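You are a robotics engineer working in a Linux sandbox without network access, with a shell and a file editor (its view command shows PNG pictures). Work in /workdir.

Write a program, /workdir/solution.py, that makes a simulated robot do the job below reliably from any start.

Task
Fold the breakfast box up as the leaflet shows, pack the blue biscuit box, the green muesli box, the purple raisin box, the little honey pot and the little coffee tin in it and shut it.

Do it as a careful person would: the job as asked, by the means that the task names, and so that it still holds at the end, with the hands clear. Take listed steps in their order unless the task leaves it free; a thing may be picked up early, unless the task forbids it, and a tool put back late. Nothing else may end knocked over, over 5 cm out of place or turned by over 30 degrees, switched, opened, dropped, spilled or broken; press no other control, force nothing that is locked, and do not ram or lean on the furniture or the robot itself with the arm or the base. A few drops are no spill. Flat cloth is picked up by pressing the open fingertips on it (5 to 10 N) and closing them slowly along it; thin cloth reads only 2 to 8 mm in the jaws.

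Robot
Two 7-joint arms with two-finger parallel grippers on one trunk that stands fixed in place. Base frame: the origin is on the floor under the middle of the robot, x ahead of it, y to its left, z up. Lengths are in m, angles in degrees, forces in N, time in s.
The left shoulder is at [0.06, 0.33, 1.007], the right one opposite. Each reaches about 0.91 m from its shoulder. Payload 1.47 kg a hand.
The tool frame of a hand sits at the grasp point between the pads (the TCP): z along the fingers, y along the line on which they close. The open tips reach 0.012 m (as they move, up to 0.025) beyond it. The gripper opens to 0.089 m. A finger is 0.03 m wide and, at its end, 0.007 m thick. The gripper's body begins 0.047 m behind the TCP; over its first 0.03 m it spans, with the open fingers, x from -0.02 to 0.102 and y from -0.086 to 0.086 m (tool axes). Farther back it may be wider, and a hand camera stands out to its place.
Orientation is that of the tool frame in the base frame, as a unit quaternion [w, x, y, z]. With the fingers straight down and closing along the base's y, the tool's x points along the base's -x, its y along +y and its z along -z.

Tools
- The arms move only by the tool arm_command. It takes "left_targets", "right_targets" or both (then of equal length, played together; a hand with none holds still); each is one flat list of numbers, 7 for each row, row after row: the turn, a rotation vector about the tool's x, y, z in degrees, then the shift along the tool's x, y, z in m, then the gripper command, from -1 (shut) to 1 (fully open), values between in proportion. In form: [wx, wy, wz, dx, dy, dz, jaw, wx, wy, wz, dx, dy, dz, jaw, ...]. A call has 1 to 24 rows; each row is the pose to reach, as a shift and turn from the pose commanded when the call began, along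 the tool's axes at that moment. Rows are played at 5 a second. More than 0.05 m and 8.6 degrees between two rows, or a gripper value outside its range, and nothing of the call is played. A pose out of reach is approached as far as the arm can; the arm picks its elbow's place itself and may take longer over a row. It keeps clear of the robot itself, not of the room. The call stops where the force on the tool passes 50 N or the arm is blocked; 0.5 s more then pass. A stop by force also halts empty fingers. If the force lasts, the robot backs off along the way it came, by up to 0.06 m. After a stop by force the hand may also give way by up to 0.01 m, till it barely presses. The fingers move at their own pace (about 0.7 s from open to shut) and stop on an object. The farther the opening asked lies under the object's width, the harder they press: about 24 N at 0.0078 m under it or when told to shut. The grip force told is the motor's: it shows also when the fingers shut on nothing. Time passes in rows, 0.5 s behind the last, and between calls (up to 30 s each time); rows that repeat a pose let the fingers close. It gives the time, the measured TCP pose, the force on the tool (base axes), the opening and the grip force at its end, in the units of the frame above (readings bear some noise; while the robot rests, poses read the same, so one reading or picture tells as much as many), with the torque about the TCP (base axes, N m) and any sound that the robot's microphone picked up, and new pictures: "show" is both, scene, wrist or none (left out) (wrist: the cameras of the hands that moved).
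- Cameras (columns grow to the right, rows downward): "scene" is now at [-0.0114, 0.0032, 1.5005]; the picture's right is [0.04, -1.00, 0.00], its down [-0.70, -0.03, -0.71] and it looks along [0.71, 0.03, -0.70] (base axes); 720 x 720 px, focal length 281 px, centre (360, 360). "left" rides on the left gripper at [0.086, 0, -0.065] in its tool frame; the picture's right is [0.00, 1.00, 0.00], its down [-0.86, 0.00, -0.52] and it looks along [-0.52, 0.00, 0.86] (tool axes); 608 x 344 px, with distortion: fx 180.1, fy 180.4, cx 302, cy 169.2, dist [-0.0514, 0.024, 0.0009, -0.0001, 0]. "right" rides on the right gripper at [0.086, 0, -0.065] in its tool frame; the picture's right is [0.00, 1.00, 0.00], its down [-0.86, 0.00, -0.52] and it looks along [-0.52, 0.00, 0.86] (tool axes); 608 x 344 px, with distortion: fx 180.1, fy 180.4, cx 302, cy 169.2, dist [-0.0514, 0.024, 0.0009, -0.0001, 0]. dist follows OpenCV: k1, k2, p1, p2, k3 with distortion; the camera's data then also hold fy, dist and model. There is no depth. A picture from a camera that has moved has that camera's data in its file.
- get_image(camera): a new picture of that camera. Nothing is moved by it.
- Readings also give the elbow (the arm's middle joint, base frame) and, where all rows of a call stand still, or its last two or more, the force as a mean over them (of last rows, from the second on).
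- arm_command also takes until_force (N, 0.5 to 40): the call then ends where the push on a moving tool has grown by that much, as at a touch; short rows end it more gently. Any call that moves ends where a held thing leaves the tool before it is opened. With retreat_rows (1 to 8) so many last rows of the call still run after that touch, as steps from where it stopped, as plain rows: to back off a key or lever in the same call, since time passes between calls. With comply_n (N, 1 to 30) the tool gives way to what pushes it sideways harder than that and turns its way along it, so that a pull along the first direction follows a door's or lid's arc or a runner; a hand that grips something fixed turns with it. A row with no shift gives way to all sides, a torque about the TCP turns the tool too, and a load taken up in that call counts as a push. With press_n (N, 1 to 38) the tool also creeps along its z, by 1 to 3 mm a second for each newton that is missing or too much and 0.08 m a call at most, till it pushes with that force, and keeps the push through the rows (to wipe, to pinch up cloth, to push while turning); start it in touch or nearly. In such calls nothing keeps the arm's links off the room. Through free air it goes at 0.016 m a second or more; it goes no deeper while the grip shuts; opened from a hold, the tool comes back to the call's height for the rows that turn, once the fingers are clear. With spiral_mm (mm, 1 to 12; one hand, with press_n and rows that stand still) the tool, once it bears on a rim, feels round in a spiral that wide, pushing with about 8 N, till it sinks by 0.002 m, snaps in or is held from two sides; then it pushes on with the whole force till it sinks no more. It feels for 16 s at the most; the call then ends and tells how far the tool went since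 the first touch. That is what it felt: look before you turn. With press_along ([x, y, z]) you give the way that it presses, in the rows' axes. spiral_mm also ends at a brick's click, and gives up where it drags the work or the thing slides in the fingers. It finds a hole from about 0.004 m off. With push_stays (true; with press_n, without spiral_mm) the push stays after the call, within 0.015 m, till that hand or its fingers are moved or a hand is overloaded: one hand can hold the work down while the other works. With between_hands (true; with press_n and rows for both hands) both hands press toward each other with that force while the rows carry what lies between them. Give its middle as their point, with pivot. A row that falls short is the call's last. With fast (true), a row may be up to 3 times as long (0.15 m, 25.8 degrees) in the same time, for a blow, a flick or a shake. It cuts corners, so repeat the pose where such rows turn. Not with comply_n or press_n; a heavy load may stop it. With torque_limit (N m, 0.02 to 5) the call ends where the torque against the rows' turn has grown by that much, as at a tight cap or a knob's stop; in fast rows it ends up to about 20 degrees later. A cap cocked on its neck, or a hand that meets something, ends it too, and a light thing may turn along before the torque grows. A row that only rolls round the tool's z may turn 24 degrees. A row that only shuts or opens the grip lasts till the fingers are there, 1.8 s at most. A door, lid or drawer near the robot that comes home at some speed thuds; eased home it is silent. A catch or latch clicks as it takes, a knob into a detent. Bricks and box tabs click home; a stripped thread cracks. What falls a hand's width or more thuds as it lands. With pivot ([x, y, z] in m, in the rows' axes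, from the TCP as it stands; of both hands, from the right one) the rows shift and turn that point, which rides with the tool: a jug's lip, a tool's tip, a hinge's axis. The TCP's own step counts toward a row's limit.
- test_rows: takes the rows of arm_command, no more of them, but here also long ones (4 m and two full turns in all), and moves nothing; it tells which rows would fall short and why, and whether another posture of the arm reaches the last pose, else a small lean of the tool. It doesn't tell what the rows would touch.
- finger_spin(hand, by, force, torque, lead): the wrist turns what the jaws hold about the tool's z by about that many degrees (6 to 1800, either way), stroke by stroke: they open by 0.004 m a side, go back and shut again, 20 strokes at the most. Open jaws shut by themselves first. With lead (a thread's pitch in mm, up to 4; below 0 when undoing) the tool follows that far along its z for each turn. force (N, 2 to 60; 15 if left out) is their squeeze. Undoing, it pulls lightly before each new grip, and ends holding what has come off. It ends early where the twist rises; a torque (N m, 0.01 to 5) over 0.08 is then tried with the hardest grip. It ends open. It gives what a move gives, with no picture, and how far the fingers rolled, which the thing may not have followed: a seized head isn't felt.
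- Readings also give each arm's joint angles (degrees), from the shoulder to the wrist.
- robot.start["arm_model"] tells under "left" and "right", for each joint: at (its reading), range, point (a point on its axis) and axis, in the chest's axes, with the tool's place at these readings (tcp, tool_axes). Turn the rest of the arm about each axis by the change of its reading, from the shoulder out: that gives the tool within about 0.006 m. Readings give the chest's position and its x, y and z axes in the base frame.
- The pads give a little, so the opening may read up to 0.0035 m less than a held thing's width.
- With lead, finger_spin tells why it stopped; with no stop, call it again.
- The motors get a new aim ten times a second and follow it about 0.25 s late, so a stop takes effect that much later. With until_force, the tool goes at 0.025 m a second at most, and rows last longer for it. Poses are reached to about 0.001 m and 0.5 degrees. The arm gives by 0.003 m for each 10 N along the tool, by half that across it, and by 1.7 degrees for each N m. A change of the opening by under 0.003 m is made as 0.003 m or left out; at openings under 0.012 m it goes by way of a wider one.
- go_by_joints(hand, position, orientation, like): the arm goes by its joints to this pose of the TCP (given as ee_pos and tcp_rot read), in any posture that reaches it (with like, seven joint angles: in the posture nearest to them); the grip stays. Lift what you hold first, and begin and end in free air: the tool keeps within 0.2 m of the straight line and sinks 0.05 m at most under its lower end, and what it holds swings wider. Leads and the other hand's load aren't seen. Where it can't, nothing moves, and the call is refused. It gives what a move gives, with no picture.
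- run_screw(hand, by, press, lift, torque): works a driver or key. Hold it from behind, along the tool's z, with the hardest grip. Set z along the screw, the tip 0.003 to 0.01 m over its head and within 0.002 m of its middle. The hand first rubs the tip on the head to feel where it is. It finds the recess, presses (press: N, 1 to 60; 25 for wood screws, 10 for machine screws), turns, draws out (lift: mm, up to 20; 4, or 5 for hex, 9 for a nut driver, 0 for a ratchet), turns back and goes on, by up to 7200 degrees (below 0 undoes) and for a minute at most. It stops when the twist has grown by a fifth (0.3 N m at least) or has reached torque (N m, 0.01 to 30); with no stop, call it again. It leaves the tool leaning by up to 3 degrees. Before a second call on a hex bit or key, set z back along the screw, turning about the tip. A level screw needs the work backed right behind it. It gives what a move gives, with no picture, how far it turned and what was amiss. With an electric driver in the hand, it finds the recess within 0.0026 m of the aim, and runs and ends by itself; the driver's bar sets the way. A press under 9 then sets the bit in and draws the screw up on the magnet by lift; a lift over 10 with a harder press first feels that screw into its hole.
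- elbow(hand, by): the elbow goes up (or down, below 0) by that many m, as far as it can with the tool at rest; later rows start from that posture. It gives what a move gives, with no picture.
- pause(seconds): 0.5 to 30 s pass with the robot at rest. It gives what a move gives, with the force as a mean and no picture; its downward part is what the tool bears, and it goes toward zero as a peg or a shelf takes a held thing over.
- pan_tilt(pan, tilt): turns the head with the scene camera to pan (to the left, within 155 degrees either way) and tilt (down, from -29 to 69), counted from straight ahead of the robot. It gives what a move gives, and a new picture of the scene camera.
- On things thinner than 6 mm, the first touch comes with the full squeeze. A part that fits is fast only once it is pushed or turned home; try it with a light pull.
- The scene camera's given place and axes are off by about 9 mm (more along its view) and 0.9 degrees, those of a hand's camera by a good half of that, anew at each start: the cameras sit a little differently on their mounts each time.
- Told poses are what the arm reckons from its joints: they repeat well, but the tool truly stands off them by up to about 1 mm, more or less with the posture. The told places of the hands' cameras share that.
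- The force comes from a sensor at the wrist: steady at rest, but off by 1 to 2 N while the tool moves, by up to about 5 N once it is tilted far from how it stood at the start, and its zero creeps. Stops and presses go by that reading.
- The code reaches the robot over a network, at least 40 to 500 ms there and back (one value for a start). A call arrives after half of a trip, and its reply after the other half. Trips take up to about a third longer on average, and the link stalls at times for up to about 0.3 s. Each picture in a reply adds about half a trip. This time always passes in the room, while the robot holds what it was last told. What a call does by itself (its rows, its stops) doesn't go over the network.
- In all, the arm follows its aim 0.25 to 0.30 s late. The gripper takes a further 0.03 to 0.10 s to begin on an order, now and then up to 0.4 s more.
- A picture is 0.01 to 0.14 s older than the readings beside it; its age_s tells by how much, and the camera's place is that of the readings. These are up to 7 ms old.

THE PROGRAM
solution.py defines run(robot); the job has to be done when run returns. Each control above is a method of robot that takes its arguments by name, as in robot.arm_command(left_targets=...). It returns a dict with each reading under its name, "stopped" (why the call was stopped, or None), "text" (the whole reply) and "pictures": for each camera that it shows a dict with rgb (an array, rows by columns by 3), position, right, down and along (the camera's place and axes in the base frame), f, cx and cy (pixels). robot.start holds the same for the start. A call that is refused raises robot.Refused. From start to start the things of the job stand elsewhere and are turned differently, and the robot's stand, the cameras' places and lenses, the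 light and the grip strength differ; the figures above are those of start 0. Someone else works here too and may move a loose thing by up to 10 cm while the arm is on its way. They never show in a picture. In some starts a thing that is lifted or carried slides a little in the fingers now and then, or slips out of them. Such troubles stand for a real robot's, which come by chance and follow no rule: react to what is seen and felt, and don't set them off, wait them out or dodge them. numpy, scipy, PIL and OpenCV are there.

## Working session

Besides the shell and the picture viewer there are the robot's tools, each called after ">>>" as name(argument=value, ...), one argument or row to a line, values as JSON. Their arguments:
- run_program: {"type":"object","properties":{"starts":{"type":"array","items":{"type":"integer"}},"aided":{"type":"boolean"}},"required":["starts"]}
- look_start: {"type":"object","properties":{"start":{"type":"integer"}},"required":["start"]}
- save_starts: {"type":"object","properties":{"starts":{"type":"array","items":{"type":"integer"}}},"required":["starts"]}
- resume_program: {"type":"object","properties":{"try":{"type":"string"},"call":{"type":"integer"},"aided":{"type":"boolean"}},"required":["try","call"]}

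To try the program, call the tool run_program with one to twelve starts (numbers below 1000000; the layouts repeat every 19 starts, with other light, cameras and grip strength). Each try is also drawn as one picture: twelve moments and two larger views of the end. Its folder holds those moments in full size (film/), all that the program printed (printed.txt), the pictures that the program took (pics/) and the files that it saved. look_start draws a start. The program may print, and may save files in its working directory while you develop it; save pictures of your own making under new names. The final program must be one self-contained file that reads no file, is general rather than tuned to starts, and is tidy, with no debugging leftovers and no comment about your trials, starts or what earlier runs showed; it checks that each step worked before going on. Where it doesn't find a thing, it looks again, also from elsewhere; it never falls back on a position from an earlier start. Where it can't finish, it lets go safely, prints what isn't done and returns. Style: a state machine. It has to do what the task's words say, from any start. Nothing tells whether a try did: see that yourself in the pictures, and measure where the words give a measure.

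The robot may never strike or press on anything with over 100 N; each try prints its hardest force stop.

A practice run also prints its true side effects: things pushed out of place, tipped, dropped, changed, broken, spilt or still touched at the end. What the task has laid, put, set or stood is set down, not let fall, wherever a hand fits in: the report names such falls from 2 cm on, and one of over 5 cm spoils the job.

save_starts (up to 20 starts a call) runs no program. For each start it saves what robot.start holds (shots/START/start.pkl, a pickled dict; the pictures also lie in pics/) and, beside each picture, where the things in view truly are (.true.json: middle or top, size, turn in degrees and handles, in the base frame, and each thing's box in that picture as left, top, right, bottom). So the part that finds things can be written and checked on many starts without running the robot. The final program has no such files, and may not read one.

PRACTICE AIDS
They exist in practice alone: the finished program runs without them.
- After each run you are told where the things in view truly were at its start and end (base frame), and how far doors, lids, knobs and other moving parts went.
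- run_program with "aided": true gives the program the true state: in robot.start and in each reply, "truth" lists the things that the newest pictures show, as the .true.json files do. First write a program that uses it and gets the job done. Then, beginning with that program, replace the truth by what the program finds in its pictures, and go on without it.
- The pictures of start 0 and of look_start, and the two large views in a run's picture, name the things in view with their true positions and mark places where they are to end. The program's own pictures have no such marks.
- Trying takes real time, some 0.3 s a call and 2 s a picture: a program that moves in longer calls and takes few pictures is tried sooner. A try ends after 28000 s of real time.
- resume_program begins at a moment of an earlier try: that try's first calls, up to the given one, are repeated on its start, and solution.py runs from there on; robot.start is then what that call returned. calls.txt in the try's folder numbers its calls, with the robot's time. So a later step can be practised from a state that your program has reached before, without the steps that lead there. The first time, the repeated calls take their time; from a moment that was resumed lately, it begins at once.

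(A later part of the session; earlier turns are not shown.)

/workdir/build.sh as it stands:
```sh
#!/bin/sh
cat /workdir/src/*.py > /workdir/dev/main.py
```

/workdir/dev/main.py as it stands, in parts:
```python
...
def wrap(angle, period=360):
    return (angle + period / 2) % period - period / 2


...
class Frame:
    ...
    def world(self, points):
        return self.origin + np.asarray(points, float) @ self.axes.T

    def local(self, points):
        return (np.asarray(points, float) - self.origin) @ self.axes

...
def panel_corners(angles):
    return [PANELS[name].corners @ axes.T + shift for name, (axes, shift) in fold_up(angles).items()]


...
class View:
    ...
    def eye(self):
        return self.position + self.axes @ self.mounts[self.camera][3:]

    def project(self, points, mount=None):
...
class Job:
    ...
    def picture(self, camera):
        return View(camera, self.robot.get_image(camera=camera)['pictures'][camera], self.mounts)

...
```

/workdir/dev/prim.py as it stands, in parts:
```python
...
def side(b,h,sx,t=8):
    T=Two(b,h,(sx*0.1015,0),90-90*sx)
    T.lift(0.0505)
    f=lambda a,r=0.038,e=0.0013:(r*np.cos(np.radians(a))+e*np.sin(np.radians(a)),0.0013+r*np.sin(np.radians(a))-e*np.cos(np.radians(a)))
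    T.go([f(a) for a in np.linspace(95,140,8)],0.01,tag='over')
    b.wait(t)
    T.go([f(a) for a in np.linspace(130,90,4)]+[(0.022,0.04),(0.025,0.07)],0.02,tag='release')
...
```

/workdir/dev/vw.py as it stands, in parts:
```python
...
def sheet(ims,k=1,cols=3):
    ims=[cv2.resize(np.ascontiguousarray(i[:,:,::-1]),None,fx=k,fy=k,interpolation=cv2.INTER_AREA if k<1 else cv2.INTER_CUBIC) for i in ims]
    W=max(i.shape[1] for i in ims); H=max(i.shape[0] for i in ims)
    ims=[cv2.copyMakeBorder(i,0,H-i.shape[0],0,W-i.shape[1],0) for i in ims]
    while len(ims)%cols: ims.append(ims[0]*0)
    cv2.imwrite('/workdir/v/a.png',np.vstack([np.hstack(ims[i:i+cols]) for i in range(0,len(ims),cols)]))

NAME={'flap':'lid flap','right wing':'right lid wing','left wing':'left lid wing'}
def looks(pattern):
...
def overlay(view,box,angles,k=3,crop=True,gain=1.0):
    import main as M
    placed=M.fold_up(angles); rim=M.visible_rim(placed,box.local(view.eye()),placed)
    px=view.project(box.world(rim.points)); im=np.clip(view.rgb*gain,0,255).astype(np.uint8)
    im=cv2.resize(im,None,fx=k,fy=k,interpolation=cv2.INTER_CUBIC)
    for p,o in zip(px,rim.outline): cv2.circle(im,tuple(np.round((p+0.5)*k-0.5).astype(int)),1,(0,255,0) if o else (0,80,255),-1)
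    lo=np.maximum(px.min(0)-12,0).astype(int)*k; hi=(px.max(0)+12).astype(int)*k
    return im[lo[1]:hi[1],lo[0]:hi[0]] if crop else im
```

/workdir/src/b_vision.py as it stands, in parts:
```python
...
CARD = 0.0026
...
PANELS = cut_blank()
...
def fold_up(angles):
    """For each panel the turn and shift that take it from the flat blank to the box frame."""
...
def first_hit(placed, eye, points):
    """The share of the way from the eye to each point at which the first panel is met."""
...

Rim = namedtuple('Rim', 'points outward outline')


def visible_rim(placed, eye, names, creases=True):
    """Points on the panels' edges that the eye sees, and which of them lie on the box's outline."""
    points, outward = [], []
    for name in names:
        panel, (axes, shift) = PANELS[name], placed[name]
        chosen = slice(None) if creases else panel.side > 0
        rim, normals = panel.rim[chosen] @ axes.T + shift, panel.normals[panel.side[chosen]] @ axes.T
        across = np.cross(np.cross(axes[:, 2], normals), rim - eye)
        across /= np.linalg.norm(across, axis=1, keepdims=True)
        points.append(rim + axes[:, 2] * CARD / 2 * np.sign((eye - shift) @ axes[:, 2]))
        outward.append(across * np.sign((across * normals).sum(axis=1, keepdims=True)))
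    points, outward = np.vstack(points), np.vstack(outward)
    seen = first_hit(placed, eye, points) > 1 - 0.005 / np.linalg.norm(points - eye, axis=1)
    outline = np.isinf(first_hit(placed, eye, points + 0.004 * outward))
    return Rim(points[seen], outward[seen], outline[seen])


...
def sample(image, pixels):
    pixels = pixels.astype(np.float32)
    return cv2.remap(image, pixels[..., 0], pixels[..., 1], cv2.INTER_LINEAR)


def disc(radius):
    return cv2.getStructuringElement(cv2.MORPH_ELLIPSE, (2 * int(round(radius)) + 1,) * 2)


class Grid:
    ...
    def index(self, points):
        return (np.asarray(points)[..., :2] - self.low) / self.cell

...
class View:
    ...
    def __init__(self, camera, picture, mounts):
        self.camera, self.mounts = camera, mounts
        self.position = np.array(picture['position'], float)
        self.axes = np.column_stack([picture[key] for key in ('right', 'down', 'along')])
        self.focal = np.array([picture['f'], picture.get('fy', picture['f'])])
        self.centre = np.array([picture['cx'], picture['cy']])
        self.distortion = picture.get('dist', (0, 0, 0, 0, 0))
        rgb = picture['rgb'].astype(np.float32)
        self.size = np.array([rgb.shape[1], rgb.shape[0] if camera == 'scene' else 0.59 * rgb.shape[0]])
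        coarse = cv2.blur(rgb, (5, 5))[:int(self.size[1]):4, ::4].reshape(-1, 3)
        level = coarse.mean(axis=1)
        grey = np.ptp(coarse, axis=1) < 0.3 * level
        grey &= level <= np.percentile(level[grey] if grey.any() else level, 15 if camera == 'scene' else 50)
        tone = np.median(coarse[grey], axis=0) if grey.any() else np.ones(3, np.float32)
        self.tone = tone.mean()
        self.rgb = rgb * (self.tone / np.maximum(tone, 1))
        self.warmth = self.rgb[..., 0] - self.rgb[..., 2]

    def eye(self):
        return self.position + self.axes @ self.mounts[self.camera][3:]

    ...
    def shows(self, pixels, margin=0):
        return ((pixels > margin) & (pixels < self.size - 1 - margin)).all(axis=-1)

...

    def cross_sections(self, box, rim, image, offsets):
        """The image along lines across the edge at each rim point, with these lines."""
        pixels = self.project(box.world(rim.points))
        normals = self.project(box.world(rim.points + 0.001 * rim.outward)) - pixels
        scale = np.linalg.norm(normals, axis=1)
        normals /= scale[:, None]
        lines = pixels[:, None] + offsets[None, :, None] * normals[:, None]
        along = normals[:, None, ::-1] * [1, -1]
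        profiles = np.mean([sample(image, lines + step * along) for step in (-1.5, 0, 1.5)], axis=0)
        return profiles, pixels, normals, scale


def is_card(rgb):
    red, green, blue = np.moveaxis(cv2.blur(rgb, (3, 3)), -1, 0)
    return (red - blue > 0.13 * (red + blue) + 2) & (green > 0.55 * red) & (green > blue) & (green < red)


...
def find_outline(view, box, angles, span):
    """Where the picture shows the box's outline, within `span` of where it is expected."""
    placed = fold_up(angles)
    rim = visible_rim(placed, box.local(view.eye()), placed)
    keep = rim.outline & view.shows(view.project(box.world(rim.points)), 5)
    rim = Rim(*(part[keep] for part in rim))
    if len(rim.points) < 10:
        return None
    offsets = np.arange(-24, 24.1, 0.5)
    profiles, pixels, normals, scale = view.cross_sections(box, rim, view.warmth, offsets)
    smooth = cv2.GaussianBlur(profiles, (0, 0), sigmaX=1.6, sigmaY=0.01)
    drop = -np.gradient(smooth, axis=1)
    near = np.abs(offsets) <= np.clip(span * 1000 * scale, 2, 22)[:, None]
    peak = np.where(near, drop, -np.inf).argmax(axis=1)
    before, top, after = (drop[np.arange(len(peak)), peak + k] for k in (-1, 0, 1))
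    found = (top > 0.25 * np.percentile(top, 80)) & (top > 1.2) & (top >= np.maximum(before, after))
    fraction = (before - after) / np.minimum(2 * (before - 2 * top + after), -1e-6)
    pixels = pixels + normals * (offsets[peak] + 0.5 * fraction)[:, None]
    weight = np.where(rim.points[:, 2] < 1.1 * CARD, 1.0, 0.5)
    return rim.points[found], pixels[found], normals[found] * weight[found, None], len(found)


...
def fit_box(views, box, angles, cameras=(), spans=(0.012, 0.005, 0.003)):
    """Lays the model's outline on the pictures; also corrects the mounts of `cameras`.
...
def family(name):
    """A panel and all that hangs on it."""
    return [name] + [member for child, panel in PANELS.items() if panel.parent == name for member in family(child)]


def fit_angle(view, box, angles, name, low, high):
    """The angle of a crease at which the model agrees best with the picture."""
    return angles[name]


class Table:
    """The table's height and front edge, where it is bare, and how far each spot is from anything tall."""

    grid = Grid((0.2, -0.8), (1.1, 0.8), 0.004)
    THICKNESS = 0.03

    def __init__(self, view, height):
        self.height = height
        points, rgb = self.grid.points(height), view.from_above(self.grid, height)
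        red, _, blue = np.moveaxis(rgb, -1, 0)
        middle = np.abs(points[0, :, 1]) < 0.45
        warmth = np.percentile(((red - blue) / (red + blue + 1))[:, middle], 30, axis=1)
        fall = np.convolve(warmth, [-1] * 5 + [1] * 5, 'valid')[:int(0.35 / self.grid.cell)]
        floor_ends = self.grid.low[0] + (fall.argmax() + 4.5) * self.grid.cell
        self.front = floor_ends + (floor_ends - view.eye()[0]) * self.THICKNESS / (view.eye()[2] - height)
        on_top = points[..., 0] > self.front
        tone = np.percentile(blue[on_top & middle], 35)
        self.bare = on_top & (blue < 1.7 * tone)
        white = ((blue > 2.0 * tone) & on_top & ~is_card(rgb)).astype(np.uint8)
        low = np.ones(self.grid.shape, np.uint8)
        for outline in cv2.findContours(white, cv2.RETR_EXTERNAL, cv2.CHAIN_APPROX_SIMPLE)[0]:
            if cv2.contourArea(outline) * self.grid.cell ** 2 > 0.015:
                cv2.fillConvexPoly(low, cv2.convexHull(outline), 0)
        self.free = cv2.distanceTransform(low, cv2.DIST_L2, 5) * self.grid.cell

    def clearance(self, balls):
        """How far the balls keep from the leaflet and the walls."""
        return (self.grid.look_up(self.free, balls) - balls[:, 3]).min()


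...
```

```bash
cd /workdir/dev && ../build.sh && cat > t_v.py <<'E'
import sys; sys.dont_write_bytecode=True
from vw import *; import main as M
L=list(looks(sys.argv[1]))
for i,l in enumerate(L): print(i,l['file'][-12:-4],l['view'].camera,list(l['before'][2]), np.round(l['tbox'].local(l['view'].eye()),3))
ims=[]
for i in map(int,sys.argv[2:]):
    l=L[i]; v=l['view']; px=v.project(l['tbox'].world(np.vstack(M.panel_corners(l['tangles']))))
    lo=np.maximum(px.min(0)-10,0).astype(int); hi=(px.max(0)+10).astype(int)
    ims.append(np.clip(v.rgb[lo[1]:hi[1],lo[0]:hi[0]],0,255).astype(np.uint8))
sheet(ims,3,2)
E
python3 t_v.py 034_start9 2 5 7 11
```

```text
0 look_026 right [] [-0.064  0.035  0.301]
1 look_046 right ['right side'] [-0.062  0.035  0.3  ]
2 look_067 right ['left side'] [-0.063  0.034  0.301]
3 look_078 right [] [0.064 0.041 0.301]
4 look_100 right ['right front ear', 'left front ear'] [0.065 0.041 0.3  ]
5 look_123 right ['right back ear', 'left back ear'] [0.065 0.042 0.301]
6 look_140 right ['right back ear'] [0.065 0.041 0.301]
7 look_176 right ['front wall', 'wall top', 'inner wall'] [0.064 0.041 0.3  ]
8 look_192 right [] [0.066 0.041 0.3  ]
9 look_211 right ['flap'] [0.065 0.044 0.3  ]
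10 look_234 right ['right wing'] [0.067 0.04  0.3  ]
11 look_244 right [] [0.067 0.043 0.3  ]
12 look_266 right ['left wing'] [0.067 0.042 0.301]
13 look_287 right ['back wall'] [0.067 0.044 0.33 ]
14 look_299 right [] [0.066 0.04  0.318]
15 look_312 right [] [0.066 0.041 0.318]
16 look_323 right [] [-0.062  0.034  0.318]
17 look_341 right [] [-0.067  0.033  0.318]
18 look_358 right [] [-0.068  0.031  0.319]
19 look_374 right [] [-0.067  0.032  0.317]
20 look_390 right [] [-0.065  0.031  0.317]
21 look_404 right [] [0.061 0.044 0.317]
22 look_430 right ['back wall', 'lid'] [0.068 0.045 0.301]
```

View /workdir/v/a.png

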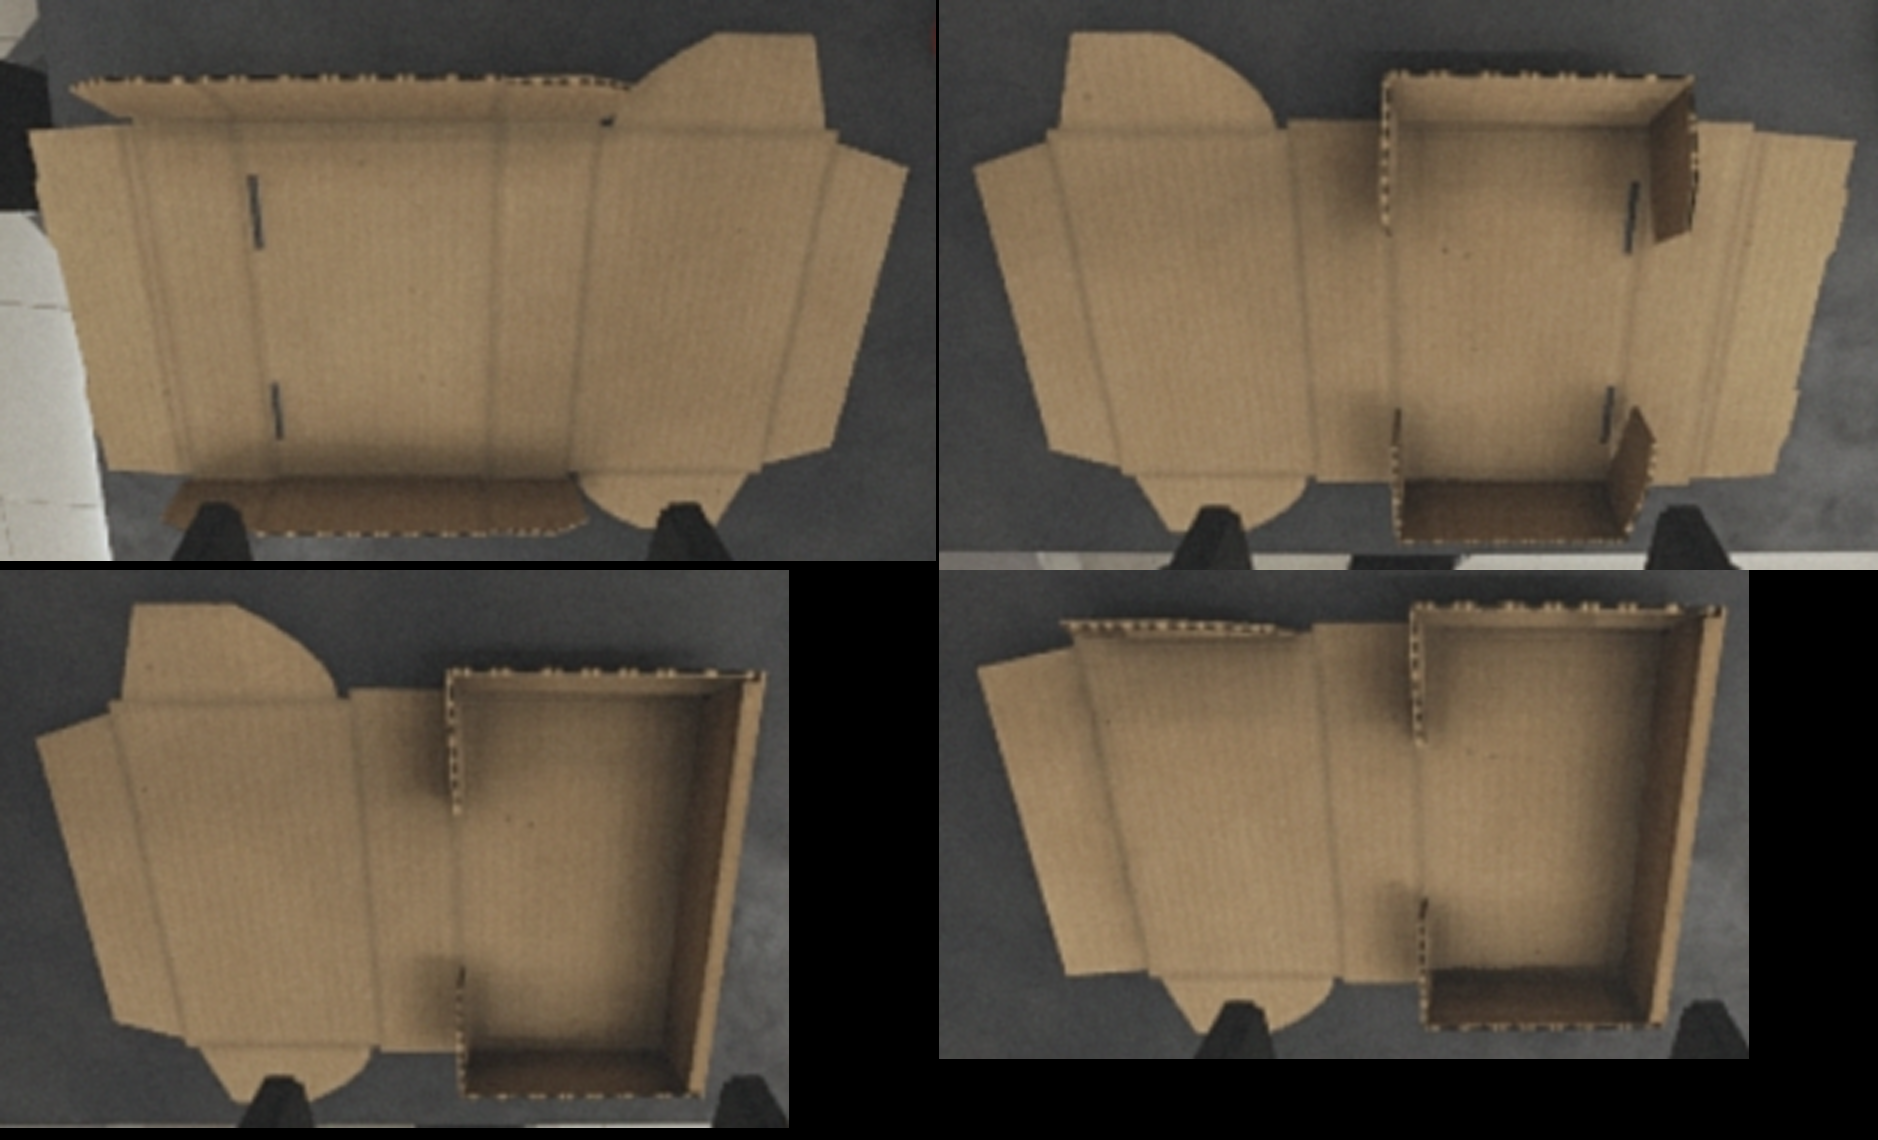

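```bash
cd /workdir && python3 - <<'E'
import re
p='src/b_vision.py'; s=open(p).read()
s=s.replace('''Rim = namedtuple('Rim', 'points outward outline')


def visible_rim(placed, eye, names, creases=True):
    """Points on the panels' edges that the eye sees, and which of them lie on the box's outline."""
    points, outward = [], []
    for name in names:
        panel, (axes, shift) = PANELS[name], placed[name]
        chosen = slice(None) if creases else panel.side > 0
        rim, normals = panel.rim[chosen] @ axes.T + shift, panel.normals[panel.side[chosen]] @ axes.T
        across = np.cross(np.cross(axes[:, 2], normals), rim - eye)
        across /= np.linalg.norm(across, axis=1, keepdims=True)
        points.append(rim + axes[:, 2] * CARD / 2 * np.sign((eye - shift) @ axes[:, 2]))
        outward.append(across * np.sign((across * normals).sum(axis=1, keepdims=True)))
    points, outward = np.vstack(points), np.vstack(outward)
    seen = first_hit(placed, eye, points) > 1 - 0.005 / np.linalg.norm(points - eye, axis=1)
    outline = np.isinf(first_hit(placed, eye, points + 0.004 * outward))
    return Rim(points[seen], outward[seen], outline[seen])
''','''Rim = namedtuple('Rim', 'points outward panel')


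def visible_rim(placed, eye, names):
    """The points on the panels' edges that the eye sees; where it sees the cut, they lie in its middle."""
    points, outward, panels = [], [], []
    for name in names:
        panel, (axes, shift) = PANELS[name], placed[name]
        rim, normals = panel.rim @ axes.T + shift, panel.normals[panel.side] @ axes.T
        across = np.cross(np.cross(axes[:, 2], normals), rim - eye)
        across /= np.linalg.norm(across, axis=1, keepdims=True)
        cut_hidden = ((eye - rim) * normals).sum(axis=1, keepdims=True) < 0
        points.append(rim + cut_hidden * axes[:, 2] * CARD / 2 * np.sign((eye - shift) @ axes[:, 2]))
        outward.append(across * np.sign((across * normals).sum(axis=1, keepdims=True)))
        panels += [name] * len(rim)
    rim = Rim(np.vstack(points), np.vstack(outward), np.array(panels))
    seen = first_hit(placed, eye, rim.points) > 1 - 0.005 / np.linalg.norm(rim.points - eye, axis=1)
    return Rim(*(part[seen] for part in rim))
''')
s=s.replace('''    rim = visible_rim(placed, box.local(view.eye()), placed)
    keep = rim.outline & view.shows(view.project(box.world(rim.points)), 5)
''','''    eye = box.local(view.eye())
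    rim = visible_rim(placed, eye, placed)
    keep = np.isinf(first_hit(placed, eye, rim.points + 0.004 * rim.outward))
    keep &= view.shows(view.project(box.world(rim.points)), 5)
''')
open(p,'w').write(s)
p='dev/vw.py'; s=open(p).read()
s=s.replace("for p,o in zip(px,rim.outline): cv2.circle(im,tuple(np.round((p+0.5)*k-0.5).astype(int)),1,(0,255,0) if o else (0,80,255),-1)","for p in px: cv2.circle(im,tuple(np.round((p+0.5)*k-0.5).astype(int)),1,(0,255,0),-1)")
open(p,'w').write(s)
E
./build.sh; cd dev; cat > t_a.py <<'E'
import sys; sys.dont_write_bytecode=True
from vw import *; import main as M; from main import *
import matplotlib; matplotlib.use('Agg'); import matplotlib.pyplot as P
E
python3 t_a.py; grep -E "^ *[0-9]+ .*(BW|LID)=" ../runs/034_start9/log.txt | grep -oE "^ *[0-9]+|(BW|LID|FL|rS|lS|FW|WT|IW)=[-0-9]+" | tr '\n' ' '; python3 - <<'E'
import sys; sys.dont_write_bytecode=True
from vw import *
L=list(looks('034_start9'))
for i in (7,13,14,17,21,22): print({k:v for k,v in L[i]['tangles'].items()})
E
```

```text
278 LID=8 FL=48 279 BW=80 FL=45 280 BW=90 IW=91 282 BW=44 LID=1 398 BW=42 414 BW=88 LID=5 415 BW=90 LID=49 418 BW=88 LID=55 FL=84 419 BW=90 LID=64 FL=86 421 LID=73 FL=100 423 LID=75 424 BW=87 LID=92 FL=88 {'base': 0.0, 'front wall': 89.4, 'wall top': 90.8, 'inner wall': 88.4, 'back wall': -0.1, 'lid': -0.0, 'flap': -0.0, 'right side': 89.4, 'right front ear': 89.6, 'right back ear': 91.0, 'right wing': 0.2, 'left side': 89.6, 'left front ear': 89.6, 'left back ear': 89.2, 'left wing': 0.2}
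{'base': 0.0, 'front wall': 89.4, 'wall top': 88.0, 'inner wall': 91.2, 'back wall': 43.7, 'lid': 0.4, 'flap': 45.1, 'right side': 89.2, 'right front ear': 89.6, 'right back ear': 90.8, 'right wing': 90.0, 'left side': 89.3, 'left front ear': 89.6, 'left back ear': 89.3, 'left wing': 89.1}
{'base': 0.0, 'front wall': 89.4, 'wall top': 88.0, 'inner wall': 91.2, 'back wall': 43.6, 'lid': 0.4, 'flap': 45.1, 'right side': 89.2, 'right front ear': 89.6, 'right back ear': 90.8, 'right wing': 90.0, 'left side': 89.3, 'left front ear': 89.6, 'left back ear': 89.3, 'left wing': 89.1}
{'base': 0.0, 'front wall': 89.4, 'wall top': 87.2, 'inner wall': 92.0, 'back wall': 43.0, 'lid': 0.3, 'flap': 45.1, 'right side': 89.2, 'right front ear': 89.6, 'right back ear': 90.7, 'right wing': 90.0, 'left side': 89.3, 'left front ear': 89.6, 'left back ear': 89.2, 'left wing': 89.0}
{'base': 0.0, 'front wall': 89.4, 'wall top': 86.7, 'inner wall': 92.5, 'back wall': 42.5, 'lid': 0.2, 'flap': 45.1, 'right side': 89.2, 'right front ear': 89.6, 'right back ear': 90.7, 'right wing': 90.0, 'left side': 89.3, 'left front ear': 89.6, 'left back ear': 89.2, 'left wing': 89.0}
{'base': 0.0, 'front wall': 89.4, 'wall top': 86.6, 'inner wall': 92.6, 'back wall': 87.4, 'lid': 91.9, 'flap': 87.7, 'right side': 89.2, 'right front ear': 89.6, 'right back ear': 89.4, 'right wing': 89.6, 'left side': 89.2, 'left front ear': 89.6, 'left back ear': 89.4, 'left wing': 88.7}Traceback (most recent call last):
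  File "/workdir/dev/t_a.py", line 3, in <module>
    import matplotlib; matplotlib.use('Agg'); import matplotlib.pyplot as P
    ^^^^^^^^^^^^^^^^^
ModuleNotFoundError: No module named 'matplotlib'
```

```bash
cd /workdir && python3 - <<'E'
p='src/b_vision.py'; s=open(p).read()
s=s.replace('''def fit_angle(view, box, angles, name, low, high):
    """The angle of a crease at which the model agrees best with the picture."""
    return angles[name]
''','''def agreement(view, box, angles, names):
    """How clearly the picture shows edges where these panels should have them, from 0 to 1."""
    rim = visible_rim(fold_up(angles), box.local(view.eye()), names)
    pixels, normals, _ = view.edge_lines(box, rim)
    shown = view.shows(pixels, 2)
    if not shown.any():
        return 0.0
    (xx, xy, yy), (x, y) = sample(view.slopes, pixels[None])[0].T, normals.T
    steepness = np.sqrt(np.maximum(xx * x * x + 2 * xy * x * y + yy * y * y, 0))
    return np.tanh(steepness[shown] / SCALE).sum() / (shown.sum() + 4)


def fit_angle(view, box, angles, name, low, high):
    """The angle of a crease at which the model agrees best with the picture."""
    def score(angle):
        return agreement(view, box, {**angles, name: angle}, family(name))

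    coarse = max(np.arange(low, high + 1, 2.0), key=score)
    return max(coarse + np.arange(-1.5, 2, 0.5), key=score)
SCALE=0.15
''')
s=s.replace('''        self.warmth = self.rgb[..., 0] - self.rgb[..., 2]
''','''        self.warmth = self.rgb[..., 0] - self.rgb[..., 2]
        dy, dx = np.gradient(np.log(self.rgb[..., 0] + 0.2 * self.tone))
        self.slopes = cv2.GaussianBlur(np.dstack([dx * dx, dx * dy, dy * dy]), (0, 0), 0.8)
''')
s=s.replace('''    def cross_sections(self, box, rim, image, offsets):
        """The image along lines across the edge at each rim point, with these lines."""
        pixels = self.project(box.world(rim.points))
        normals = self.project(box.world(rim.points + 0.001 * rim.outward)) - pixels
        scale = np.linalg.norm(normals, axis=1)
        normals /= scale[:, None]
        lines = pixels[:, None] + offsets[None, :, None] * normals[:, None]
        along = normals[:, None, ::-1] * [1, -1]
        profiles = np.mean([sample(image, lines + step * along) for step in (-1.5, 0, 1.5)], axis=0)
        return profiles, pixels, normals, scale
''','''    def edge_lines(self, box, rim):
        """For each rim point its pixel, the way across the edge, and the pixels that a metre takes up that way."""
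        pixels = self.project(box.world(rim.points))
        normals = (self.project(box.world(rim.points + 0.001 * rim.outward)) - pixels) / 0.001
        scale = np.linalg.norm(normals, axis=1)
        return pixels, normals / scale[:, None], scale
''')
s=s.replace('''    profiles, pixels, normals, scale = view.cross_sections(box, rim, view.warmth, offsets)
    smooth = cv2.GaussianBlur(profiles, (0, 0), sigmaX=1.6, sigmaY=0.01)
    drop = -np.gradient(smooth, axis=1)
    near = np.abs(offsets) <= np.clip(span * 1000 * scale, 2, 22)[:, None]
''','''    pixels, normals, scale = view.edge_lines(box, rim)
    lines, along = pixels[:, None] + offsets[:, None] * normals[:, None], normals[:, None, ::-1] * [1, -1]
    profiles = np.mean([sample(view.warmth, lines + step * along) for step in (-1.5, 0, 1.5)], axis=0)
    drop = -np.gradient(cv2.GaussianBlur(profiles, (0, 0), sigmaX=1.6, sigmaY=0.01), axis=1)
    near = np.abs(offsets) <= np.clip(span * scale, 2, 22)[:, None]
''')
open(p,'w').write(s)
E
./build.sh; cd dev; cat > t_a.py <<'E'
import sys,time; sys.dont_write_bytecode=True
from vw import *; import main as M; from main import *
for l in looks(sys.argv[1]):
    v=l['view']; ta=l['tangles']; out=''
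    box,share=fit_box([v],l['before'][0],ta)
    out+=f"{l['file'][-7:-4]} err {np.round((box.origin-l['tbox'].origin)[:2]*1000,1)} {wrap(box.yaw-l['tbox'].yaw):.1f} {share:.2f} "
    for n,(lo,hi) in l['before'][2].items():
        A=np.arange(lo,hi+1,1.); sc=np.array([agreement(v,box,{**ta,n:a},family(n)) for a in A]); b=sc.argmax()
        far=np.abs(A-A[b])>12; b2=np.where(far,sc,-1).argmax()
        out+=f'| {n} {ta[n]:.0f}: {A[b]:.0f} ({sc[b]:.2f}) {A[b2]:.0f} ({sc[b2]:.2f}) '
    print(out)
E
time python3 t_a.py 034_start9
```

```text
026 err [-1.3 -1.4] -0.0 0.92 
046 err [-1.2 -1.8] 0.0 0.90 | right side 81: 95 (0.36) 82 (0.35) 
067 err [-1.4 -0.7] 0.0 0.90 | left side 81: 80 (0.43) 101 (0.21) 
078 err [-1.2 -1.8] 0.0 0.95 
100 err [-1.2 -2. ] 0.1 0.86 | right front ear 84: 85 (0.58) 101 (0.45) | left front ear 83: 84 (0.50) 102 (0.37) 
123 err [-0.3 -1.5] -0.0 0.83 | right back ear 88: 0 (0.46) 83 (0.37) | left back ear 89: 1 (0.59) 86 (0.44) 
140 err [-0.4 -1.6] -0.0 0.82 | right back ear 91: 0 (0.49) 87 (0.41) 
176 err [-0.4 -1.5] 0.1 0.90 | front wall 89: 90 (0.66) 103 (0.29) | wall top 91: 110 (0.79) 89 (0.64) | inner wall 88: 106 (0.74) 86 (0.52) 
192 err [-0.3 -1.5] 0.1 0.89 
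211 err [-0.2 -1.2] 0.3 0.89 | flap 46: 44 (0.61) 31 (0.60) 
234 err [ 0.  -1.4] -0.3 0.88 | right wing 90: 87 (0.54) 104 (0.39) 
244 err [ 0.1 -1.1] 0.1 0.90 
266 err [ 0.2 -1.4] -0.0 0.88 | left wing 89: 118 (0.57) 94 (0.52) 
287 err [ 0.8 -1.4] -0.2 0.84 | back wall 44: 43 (0.42) 25 (0.33) 
299 err [ 0.3 -1.3] -0.1 0.77 
312 err [ 0.6 -1.3] -0.1 0.88 
323 err [-2.9 -0.3] -0.0 0.75 
341 err [-2.8  0.4] 0.1 0.73 
358 err [-2.8  0.4] -0.0 0.76 
374 err [-2.9  0.5] 0.0 0.76 
390 err [-2.9  0.1] 0.8 0.75 
404 err [ 0.2 -0.8] -0.0 0.76 
430 err [-5.1 -0.8] 0.1 0.91 | back wall 87: 86 (0.69) 40 (0.25) | lid 92: 51 (0.67) 8 (0.67) 
real	0m3.086s
user	0m3.057s
sys	0m0.103s
```

```bash
cd /workdir/dev; cat > t_o.py <<'E'
import sys; sys.dont_write_bytecode=True
from vw import *; import main as M; from main import *
ims=[]
for l in looks(sys.argv[1]):
    if l['file'][-7:-4] in sys.argv[2:]:
        v=l['view']; box,_=fit_box([v],l['before'][0],l['tangles']); ims.append(overlay(v,box,l['tangles'],3))
sheet(ims,1,2)
E
python3 t_o.py 034_start9 046 123 266 430
```

```text
(no output)
```

View /workdir/v/a.png

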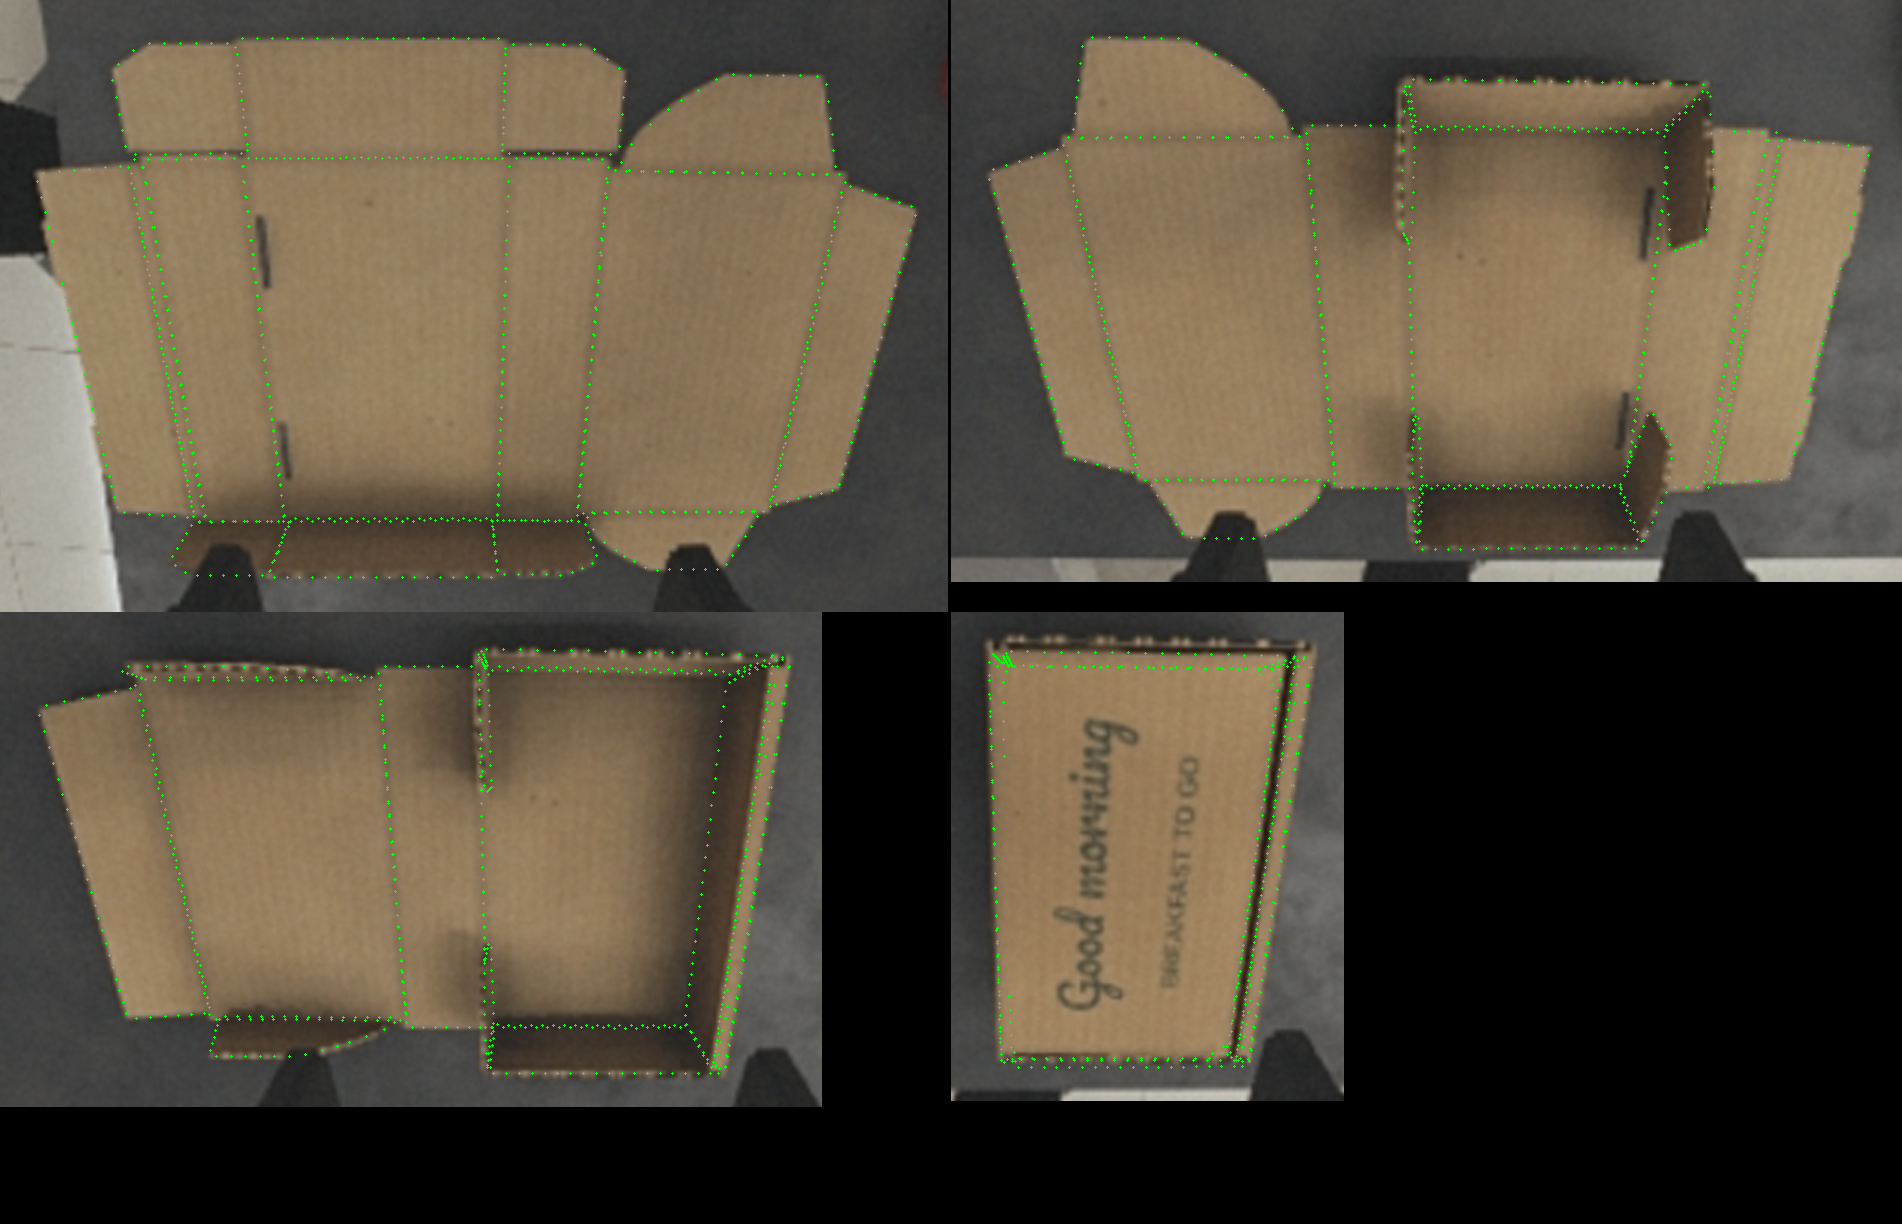

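```bash
cd /workdir/dev; python3 - <<'E'
import sys; sys.dont_write_bytecode=True
from vw import *; from main import *
np.set_printoptions(suppress=True,precision=1)
L=list(looks('034_start9'))
print(L[12]['T']['breakfast box right back ear'], L[12]['T']['breakfast box'])
for i in (0,12,22):
    l=L[i]; pl=fold_up(l['tangles']); print(i)
    for n in PANELS:
        t=l['T'].get('breakfast box '+NAME.get(n,n))
        if not t: continue
        c=PANELS[n].corners; mid=(c.min(0)+c.max(0))/2
        k=[k for k in ('centre','middle','top') if k in t]
        print(f'  {n:16s}',t['now'],l['tbox'].local(t[k[0]])*1000 if k else None,(pl[n][0]@mid+pl[n][1])*1000)
E
```

```text
{'name': 'breakfast box right back ear', 'centre': [0.602, -0.068, 0.767], 'handles': [[0.581, -0.068, 0.763]], 'moves': 'turns', 'axis': [0.01, 0.0, 1.0], 'pivot': [0.63, -0.067, 0.767], 'now': 90.9, 'shut_open': [90.0, 0.0]} {'name': 'breakfast box', 'centre': [0.528, -0.13, 0.742], 'size': [0.203, 0.133, 0.003], 'yaw': 0.0, 'tilt': 0, 'foot_top_z': [0.74, 0.743]}
0
  front wall       -0.0 [ -0.7 -92.4   1. ] [  0.  -91.6   1.3]
  wall top         -0.0 [  -0.6 -120.6    1. ] [   0.  -120.1    1.3]
  inner wall       -0.0 [  -1.5 -148.7    1. ] [   0.  -147.3    1.3]
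  back wall        -0.0 [ 0.6 91.4  1. ] [ 0.  91.5  1.3]
  lid              -0.0 [  0.6 177.9   1. ] [  0.  178.    1.3]
  right side       0.0 [126.6  -1.2   1. ] [126.8   0.    1.3]
  right front ear  -0.0 [125.9 -93.7   1. ] [127.  -93.3   1.3]
  right back ear   0.0 [126.1  90.3   1. ] [127.   92.    1.3]
  right wing       0.0 [116.5 180.8   1. ] [117.8 178.3   1.3]
  left side        0.0 [-126.7    0.2    1. ] [-126.8    0.     1.3]
  left front ear   -0.0 [-127.3  -92.2    1. ] [-127.   -93.3    1.3]
  left back ear    0.0 [-126.1   91.7    1. ] [-127.    92.     1.3]
  left wing        0.0 [-114.6  182.     1. ] [-117.8  178.3    1.3]
12
  front wall       89.4 [  0. -67.  27.] [  0.  -66.9  26.3]
  wall top         89.4 [  0. -64.  52.] [  0.  -63.7  51.5]
  inner wall       89.7 [  0. -60.  27.] [  0.  -59.6  27.8]
  back wall        -0.0 [ 1. 92.  2.] [ 0.  91.5  1.3]
  lid              0.0 [  1. 178.   1.] [  0.  178.    1.3]
  flap             45.6 [  1. 254.  16.] [  0.  254.   16.1]
  right side       89.2 [102.  -1.  27.] [101.9   0.   26.5]
  right front ear  89.6 [ 35. -33.  27.] [ 71.7 -63.3  27.2]
  right back ear   90.9 [74. 62. 27.] [72.9 62.6 27.2]
  right wing       90.1 [ 98. 181.  20.] [ 96.5 178.3  22.5]
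  left side        89.4 [-101.    0.   27.] [-101.8    0.    26.5]
  left front ear   89.6 [-109.  -32.   27.] [-71.6 -63.3  27.1]
  left back ear    89.1 [-73.  64.  27.] [-72.8  63.6  27.1]
  left wing        89.2 [-96. 181.  20.] [-96.8 178.3  22.5]
22
  front wall       89.4 [  0. -67.  27.] [  0.  -66.9  26.3]
  wall top         86.6 [  0. -64.  52.] [  0.  -63.7  51.6]
  inner wall       92.6 [  0. -60.  27.] [  0.  -59.7  28.2]
  back wall        87.4 [ 1. 67. 27.] [ 0.  67.7 26.2]
  lid              91.9 [ 0.  7. 52.] [ 0.   7.4 51.9]
  flap             87.7 [  0. -56.  32.] [  0.  -55.2  31.9]
  right side       89.2 [102.  -1.  27.] [101.9   0.   26.5]
  right front ear  89.6 [ 71. -60.  27.] [ 71.7 -63.3  27.2]
  right back ear   89.4 [74. 63. 27.] [72.9 63.4 27.2]
  right wing       89.6 [98.  3. 34.] [96.6  6.9 30.7]
  left side        89.2 [-101.    0.   27.] [-101.9    0.    26.5]
  left front ear   89.6 [-73. -59.  27.] [-71.7 -63.3  27.2]
  left back ear    89.4 [-73.  63.  27.] [-72.9  63.4  27.2]
  left wing        88.7 [-97.   4.  34.] [-97.    6.9  30.7]
```

```bash
cd /workdir && python3 - <<'E'
p='src/b_vision.py'; s=open(p).read()
a=s.index('def agreement('); b=s.index('class Table:')
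s=s[:a]+'''def agreement(view, box, angles):
    """A score for these angles: edges where the panels should have them, and card within the outline."""
    placed = fold_up(angles)
    rim = visible_rim(placed, box.local(view.eye()), placed)
    pixels, normals, _ = view.edge_lines(box, rim)
    (xx, xy, yy), (x, y) = sample(view.slopes, pixels[None])[0].T, normals.T
    steepness = np.sqrt(np.maximum(xx * x * x + 2 * xy * x * y + yy * y * y, 0))
    crowding = np.exp(-cdist(pixels, pixels, 'sqeuclidean') / 12).sum(axis=1)
    edges = ((np.tanh(steepness / SCALE) - TAU) * view.shows(pixels, 2) / crowding).sum()
    shape = np.zeros(view.card.shape, np.uint8)
    for corners in panel_corners(angles):
        cv2.fillConvexPoly(shape, np.round(view.project(box.world(corners)) * 16).astype(np.int32), 1, shift=4)
    return edges + LAM * (view.card * shape).sum()


def fit_angle(view, box, angles, name, low, high):
    """The angle of a crease at which the model agrees best with the picture."""
    def score(angle):
        return agreement(view, box, {**angles, name: angle})

    coarse = max(np.arange(low, high + 1, 2.0), key=score)
    return max(coarse + np.arange(-1.5, 2, 0.5), key=score)
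SCALE=0.15; TAU=0.3; LAM=0.02


'''+s[b:]
s=s.replace('''        self.slopes = cv2.GaussianBlur(np.dstack([dx * dx, dx * dy, dy * dy]), (0, 0), 0.8)
''','''        self.card = 2.0 * is_card(self.rgb) - 1
        self.card[int(self.size[1]):] = 0
        near_card = cv2.dilate(self.card, disc(2)) > 0
        self.slopes = cv2.GaussianBlur(np.dstack([dx * dx, dx * dy, dy * dy]) * near_card[..., None], (0, 0), 0.8)
''')
open(p,'w').write(s)
E
./build.sh; cd dev; cat > t_a.py <<'E'
import sys,time; sys.dont_write_bytecode=True
from vw import *; import main as M; from main import *
for kv in sys.argv[2:]: exec('M.'+kv)
prev=None
for l in looks(sys.argv[1]):
    v=l['view']; ta=l['tangles']; out=''
    box,share=fit_box([v],l['before'][0],ta)
    if l['before'][2]:
      out+=f"{l['file'][-7:-4]} err {np.round((box.origin-l['tbox'].origin)[:2]*1000,1)} {wrap(box.yaw-l['tbox'].yaw):.1f} {share:.2f} "
      for tag,ll,bx in (('',l,box),('was',prev,prev and prev['fb'])):
       for n,(lo,hi) in l['before'][2].items():
        A=np.arange(lo,hi+1,1.); sc=np.array([agreement(ll['view'],bx,{**ll['tangles'],n:a}) for a in A]); b=sc.argmax()
        far=np.abs(A-A[b])>12; b2=np.where(far,sc,-1e9).argmax()
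        out+=f"| {tag or n} {ll['tangles'][n]:.0f}: {A[b]:.0f} ({A[b2]:.0f} {sc[b2]-sc[b]:.1f}) "
      print(out)
    prev=l; l['fb']=box
E
time python3 t_a.py 034_start9
```

```text
046 err [-1.2 -1.8] 0.0 0.90 | right side 81: 85 (100 -0.2) | was 0: 4 (25 -0.1) 
067 err [-1.4 -0.7] 0.0 0.90 | left side 81: 80 (93 -52.0) | was 0: 0 (32 -14.2) 
100 err [-1.2 -2. ] 0.1 0.86 | right front ear 84: 84 (101 -2.1) | left front ear 83: 85 (101 -2.4) | was -1: 0 (13 -10.1) | was -1: 0 (13 -1.6) 
123 err [-0.3 -1.5] -0.0 0.83 | right back ear 88: 82 (69 -2.0) | left back ear 89: 86 (99 -1.5) | was -1: 0 (13 -8.3) | was -1: 8 (21 -1.3) 
140 err [-0.4 -1.6] -0.0 0.82 | right back ear 91: 87 (74 -1.5) | was 88: 82 (69 -2.0) 
176 err [-0.4 -1.5] 0.1 0.90 | front wall 89: 89 (102 -26.7) | wall top 91: 89 (108 -0.9) | inner wall 88: 86 (71 -0.9) | was -0: 1 (70 -23.3) | was -0: 1 (69 -9.4) | was 0: 2 (69 -7.5) 
211 err [-0.2 -1.2] 0.3 0.89 | flap 46: 41 (28 -1.9) | was -0: 1 (76 -5.8) 
234 err [ 0.  -1.4] -0.3 0.88 | right wing 90: 88 (101 -10.3) | was 0: 0 (13 -6.1) 
266 err [ 0.2 -1.4] -0.0 0.88 | left wing 89: 94 (81 -0.9) | was 0: 11 (24 -0.1) 
287 err [ 0.8 -1.4] -0.2 0.84 | back wall 44: 42 (26 -20.7) | was -0: 0 (13 -89.3) 
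430 err [-5.1 -0.8] 0.1 0.91 | back wall 87: 86 (73 -47.0) | lid 92: 92 (21 -1.7) | was 42: 40 (53 -79.8) | was 0: 0 (13 -72.3) 
real	0m29.147s
user	0m28.725s
sys	0m0.552s
```

```bash
cd /workdir/dev; python3 - <<'E'
import sys; sys.dont_write_bytecode=True
from vw import *; from main import *
L=list(looks('034_start9'))
ims=[]
for i in (12,17):
    im=np.clip(L[i]['view'].rgb*1.3,0,255).astype(np.uint8)
    for r in range(200,344,20): im[r,::4]=(255,0,0)
    for c in range(2,608,50): im[200::4,c]=(255,0,0)
    ims.append(im)
sheet(ims,1.5,2)
E
```

```text
(no output)
```

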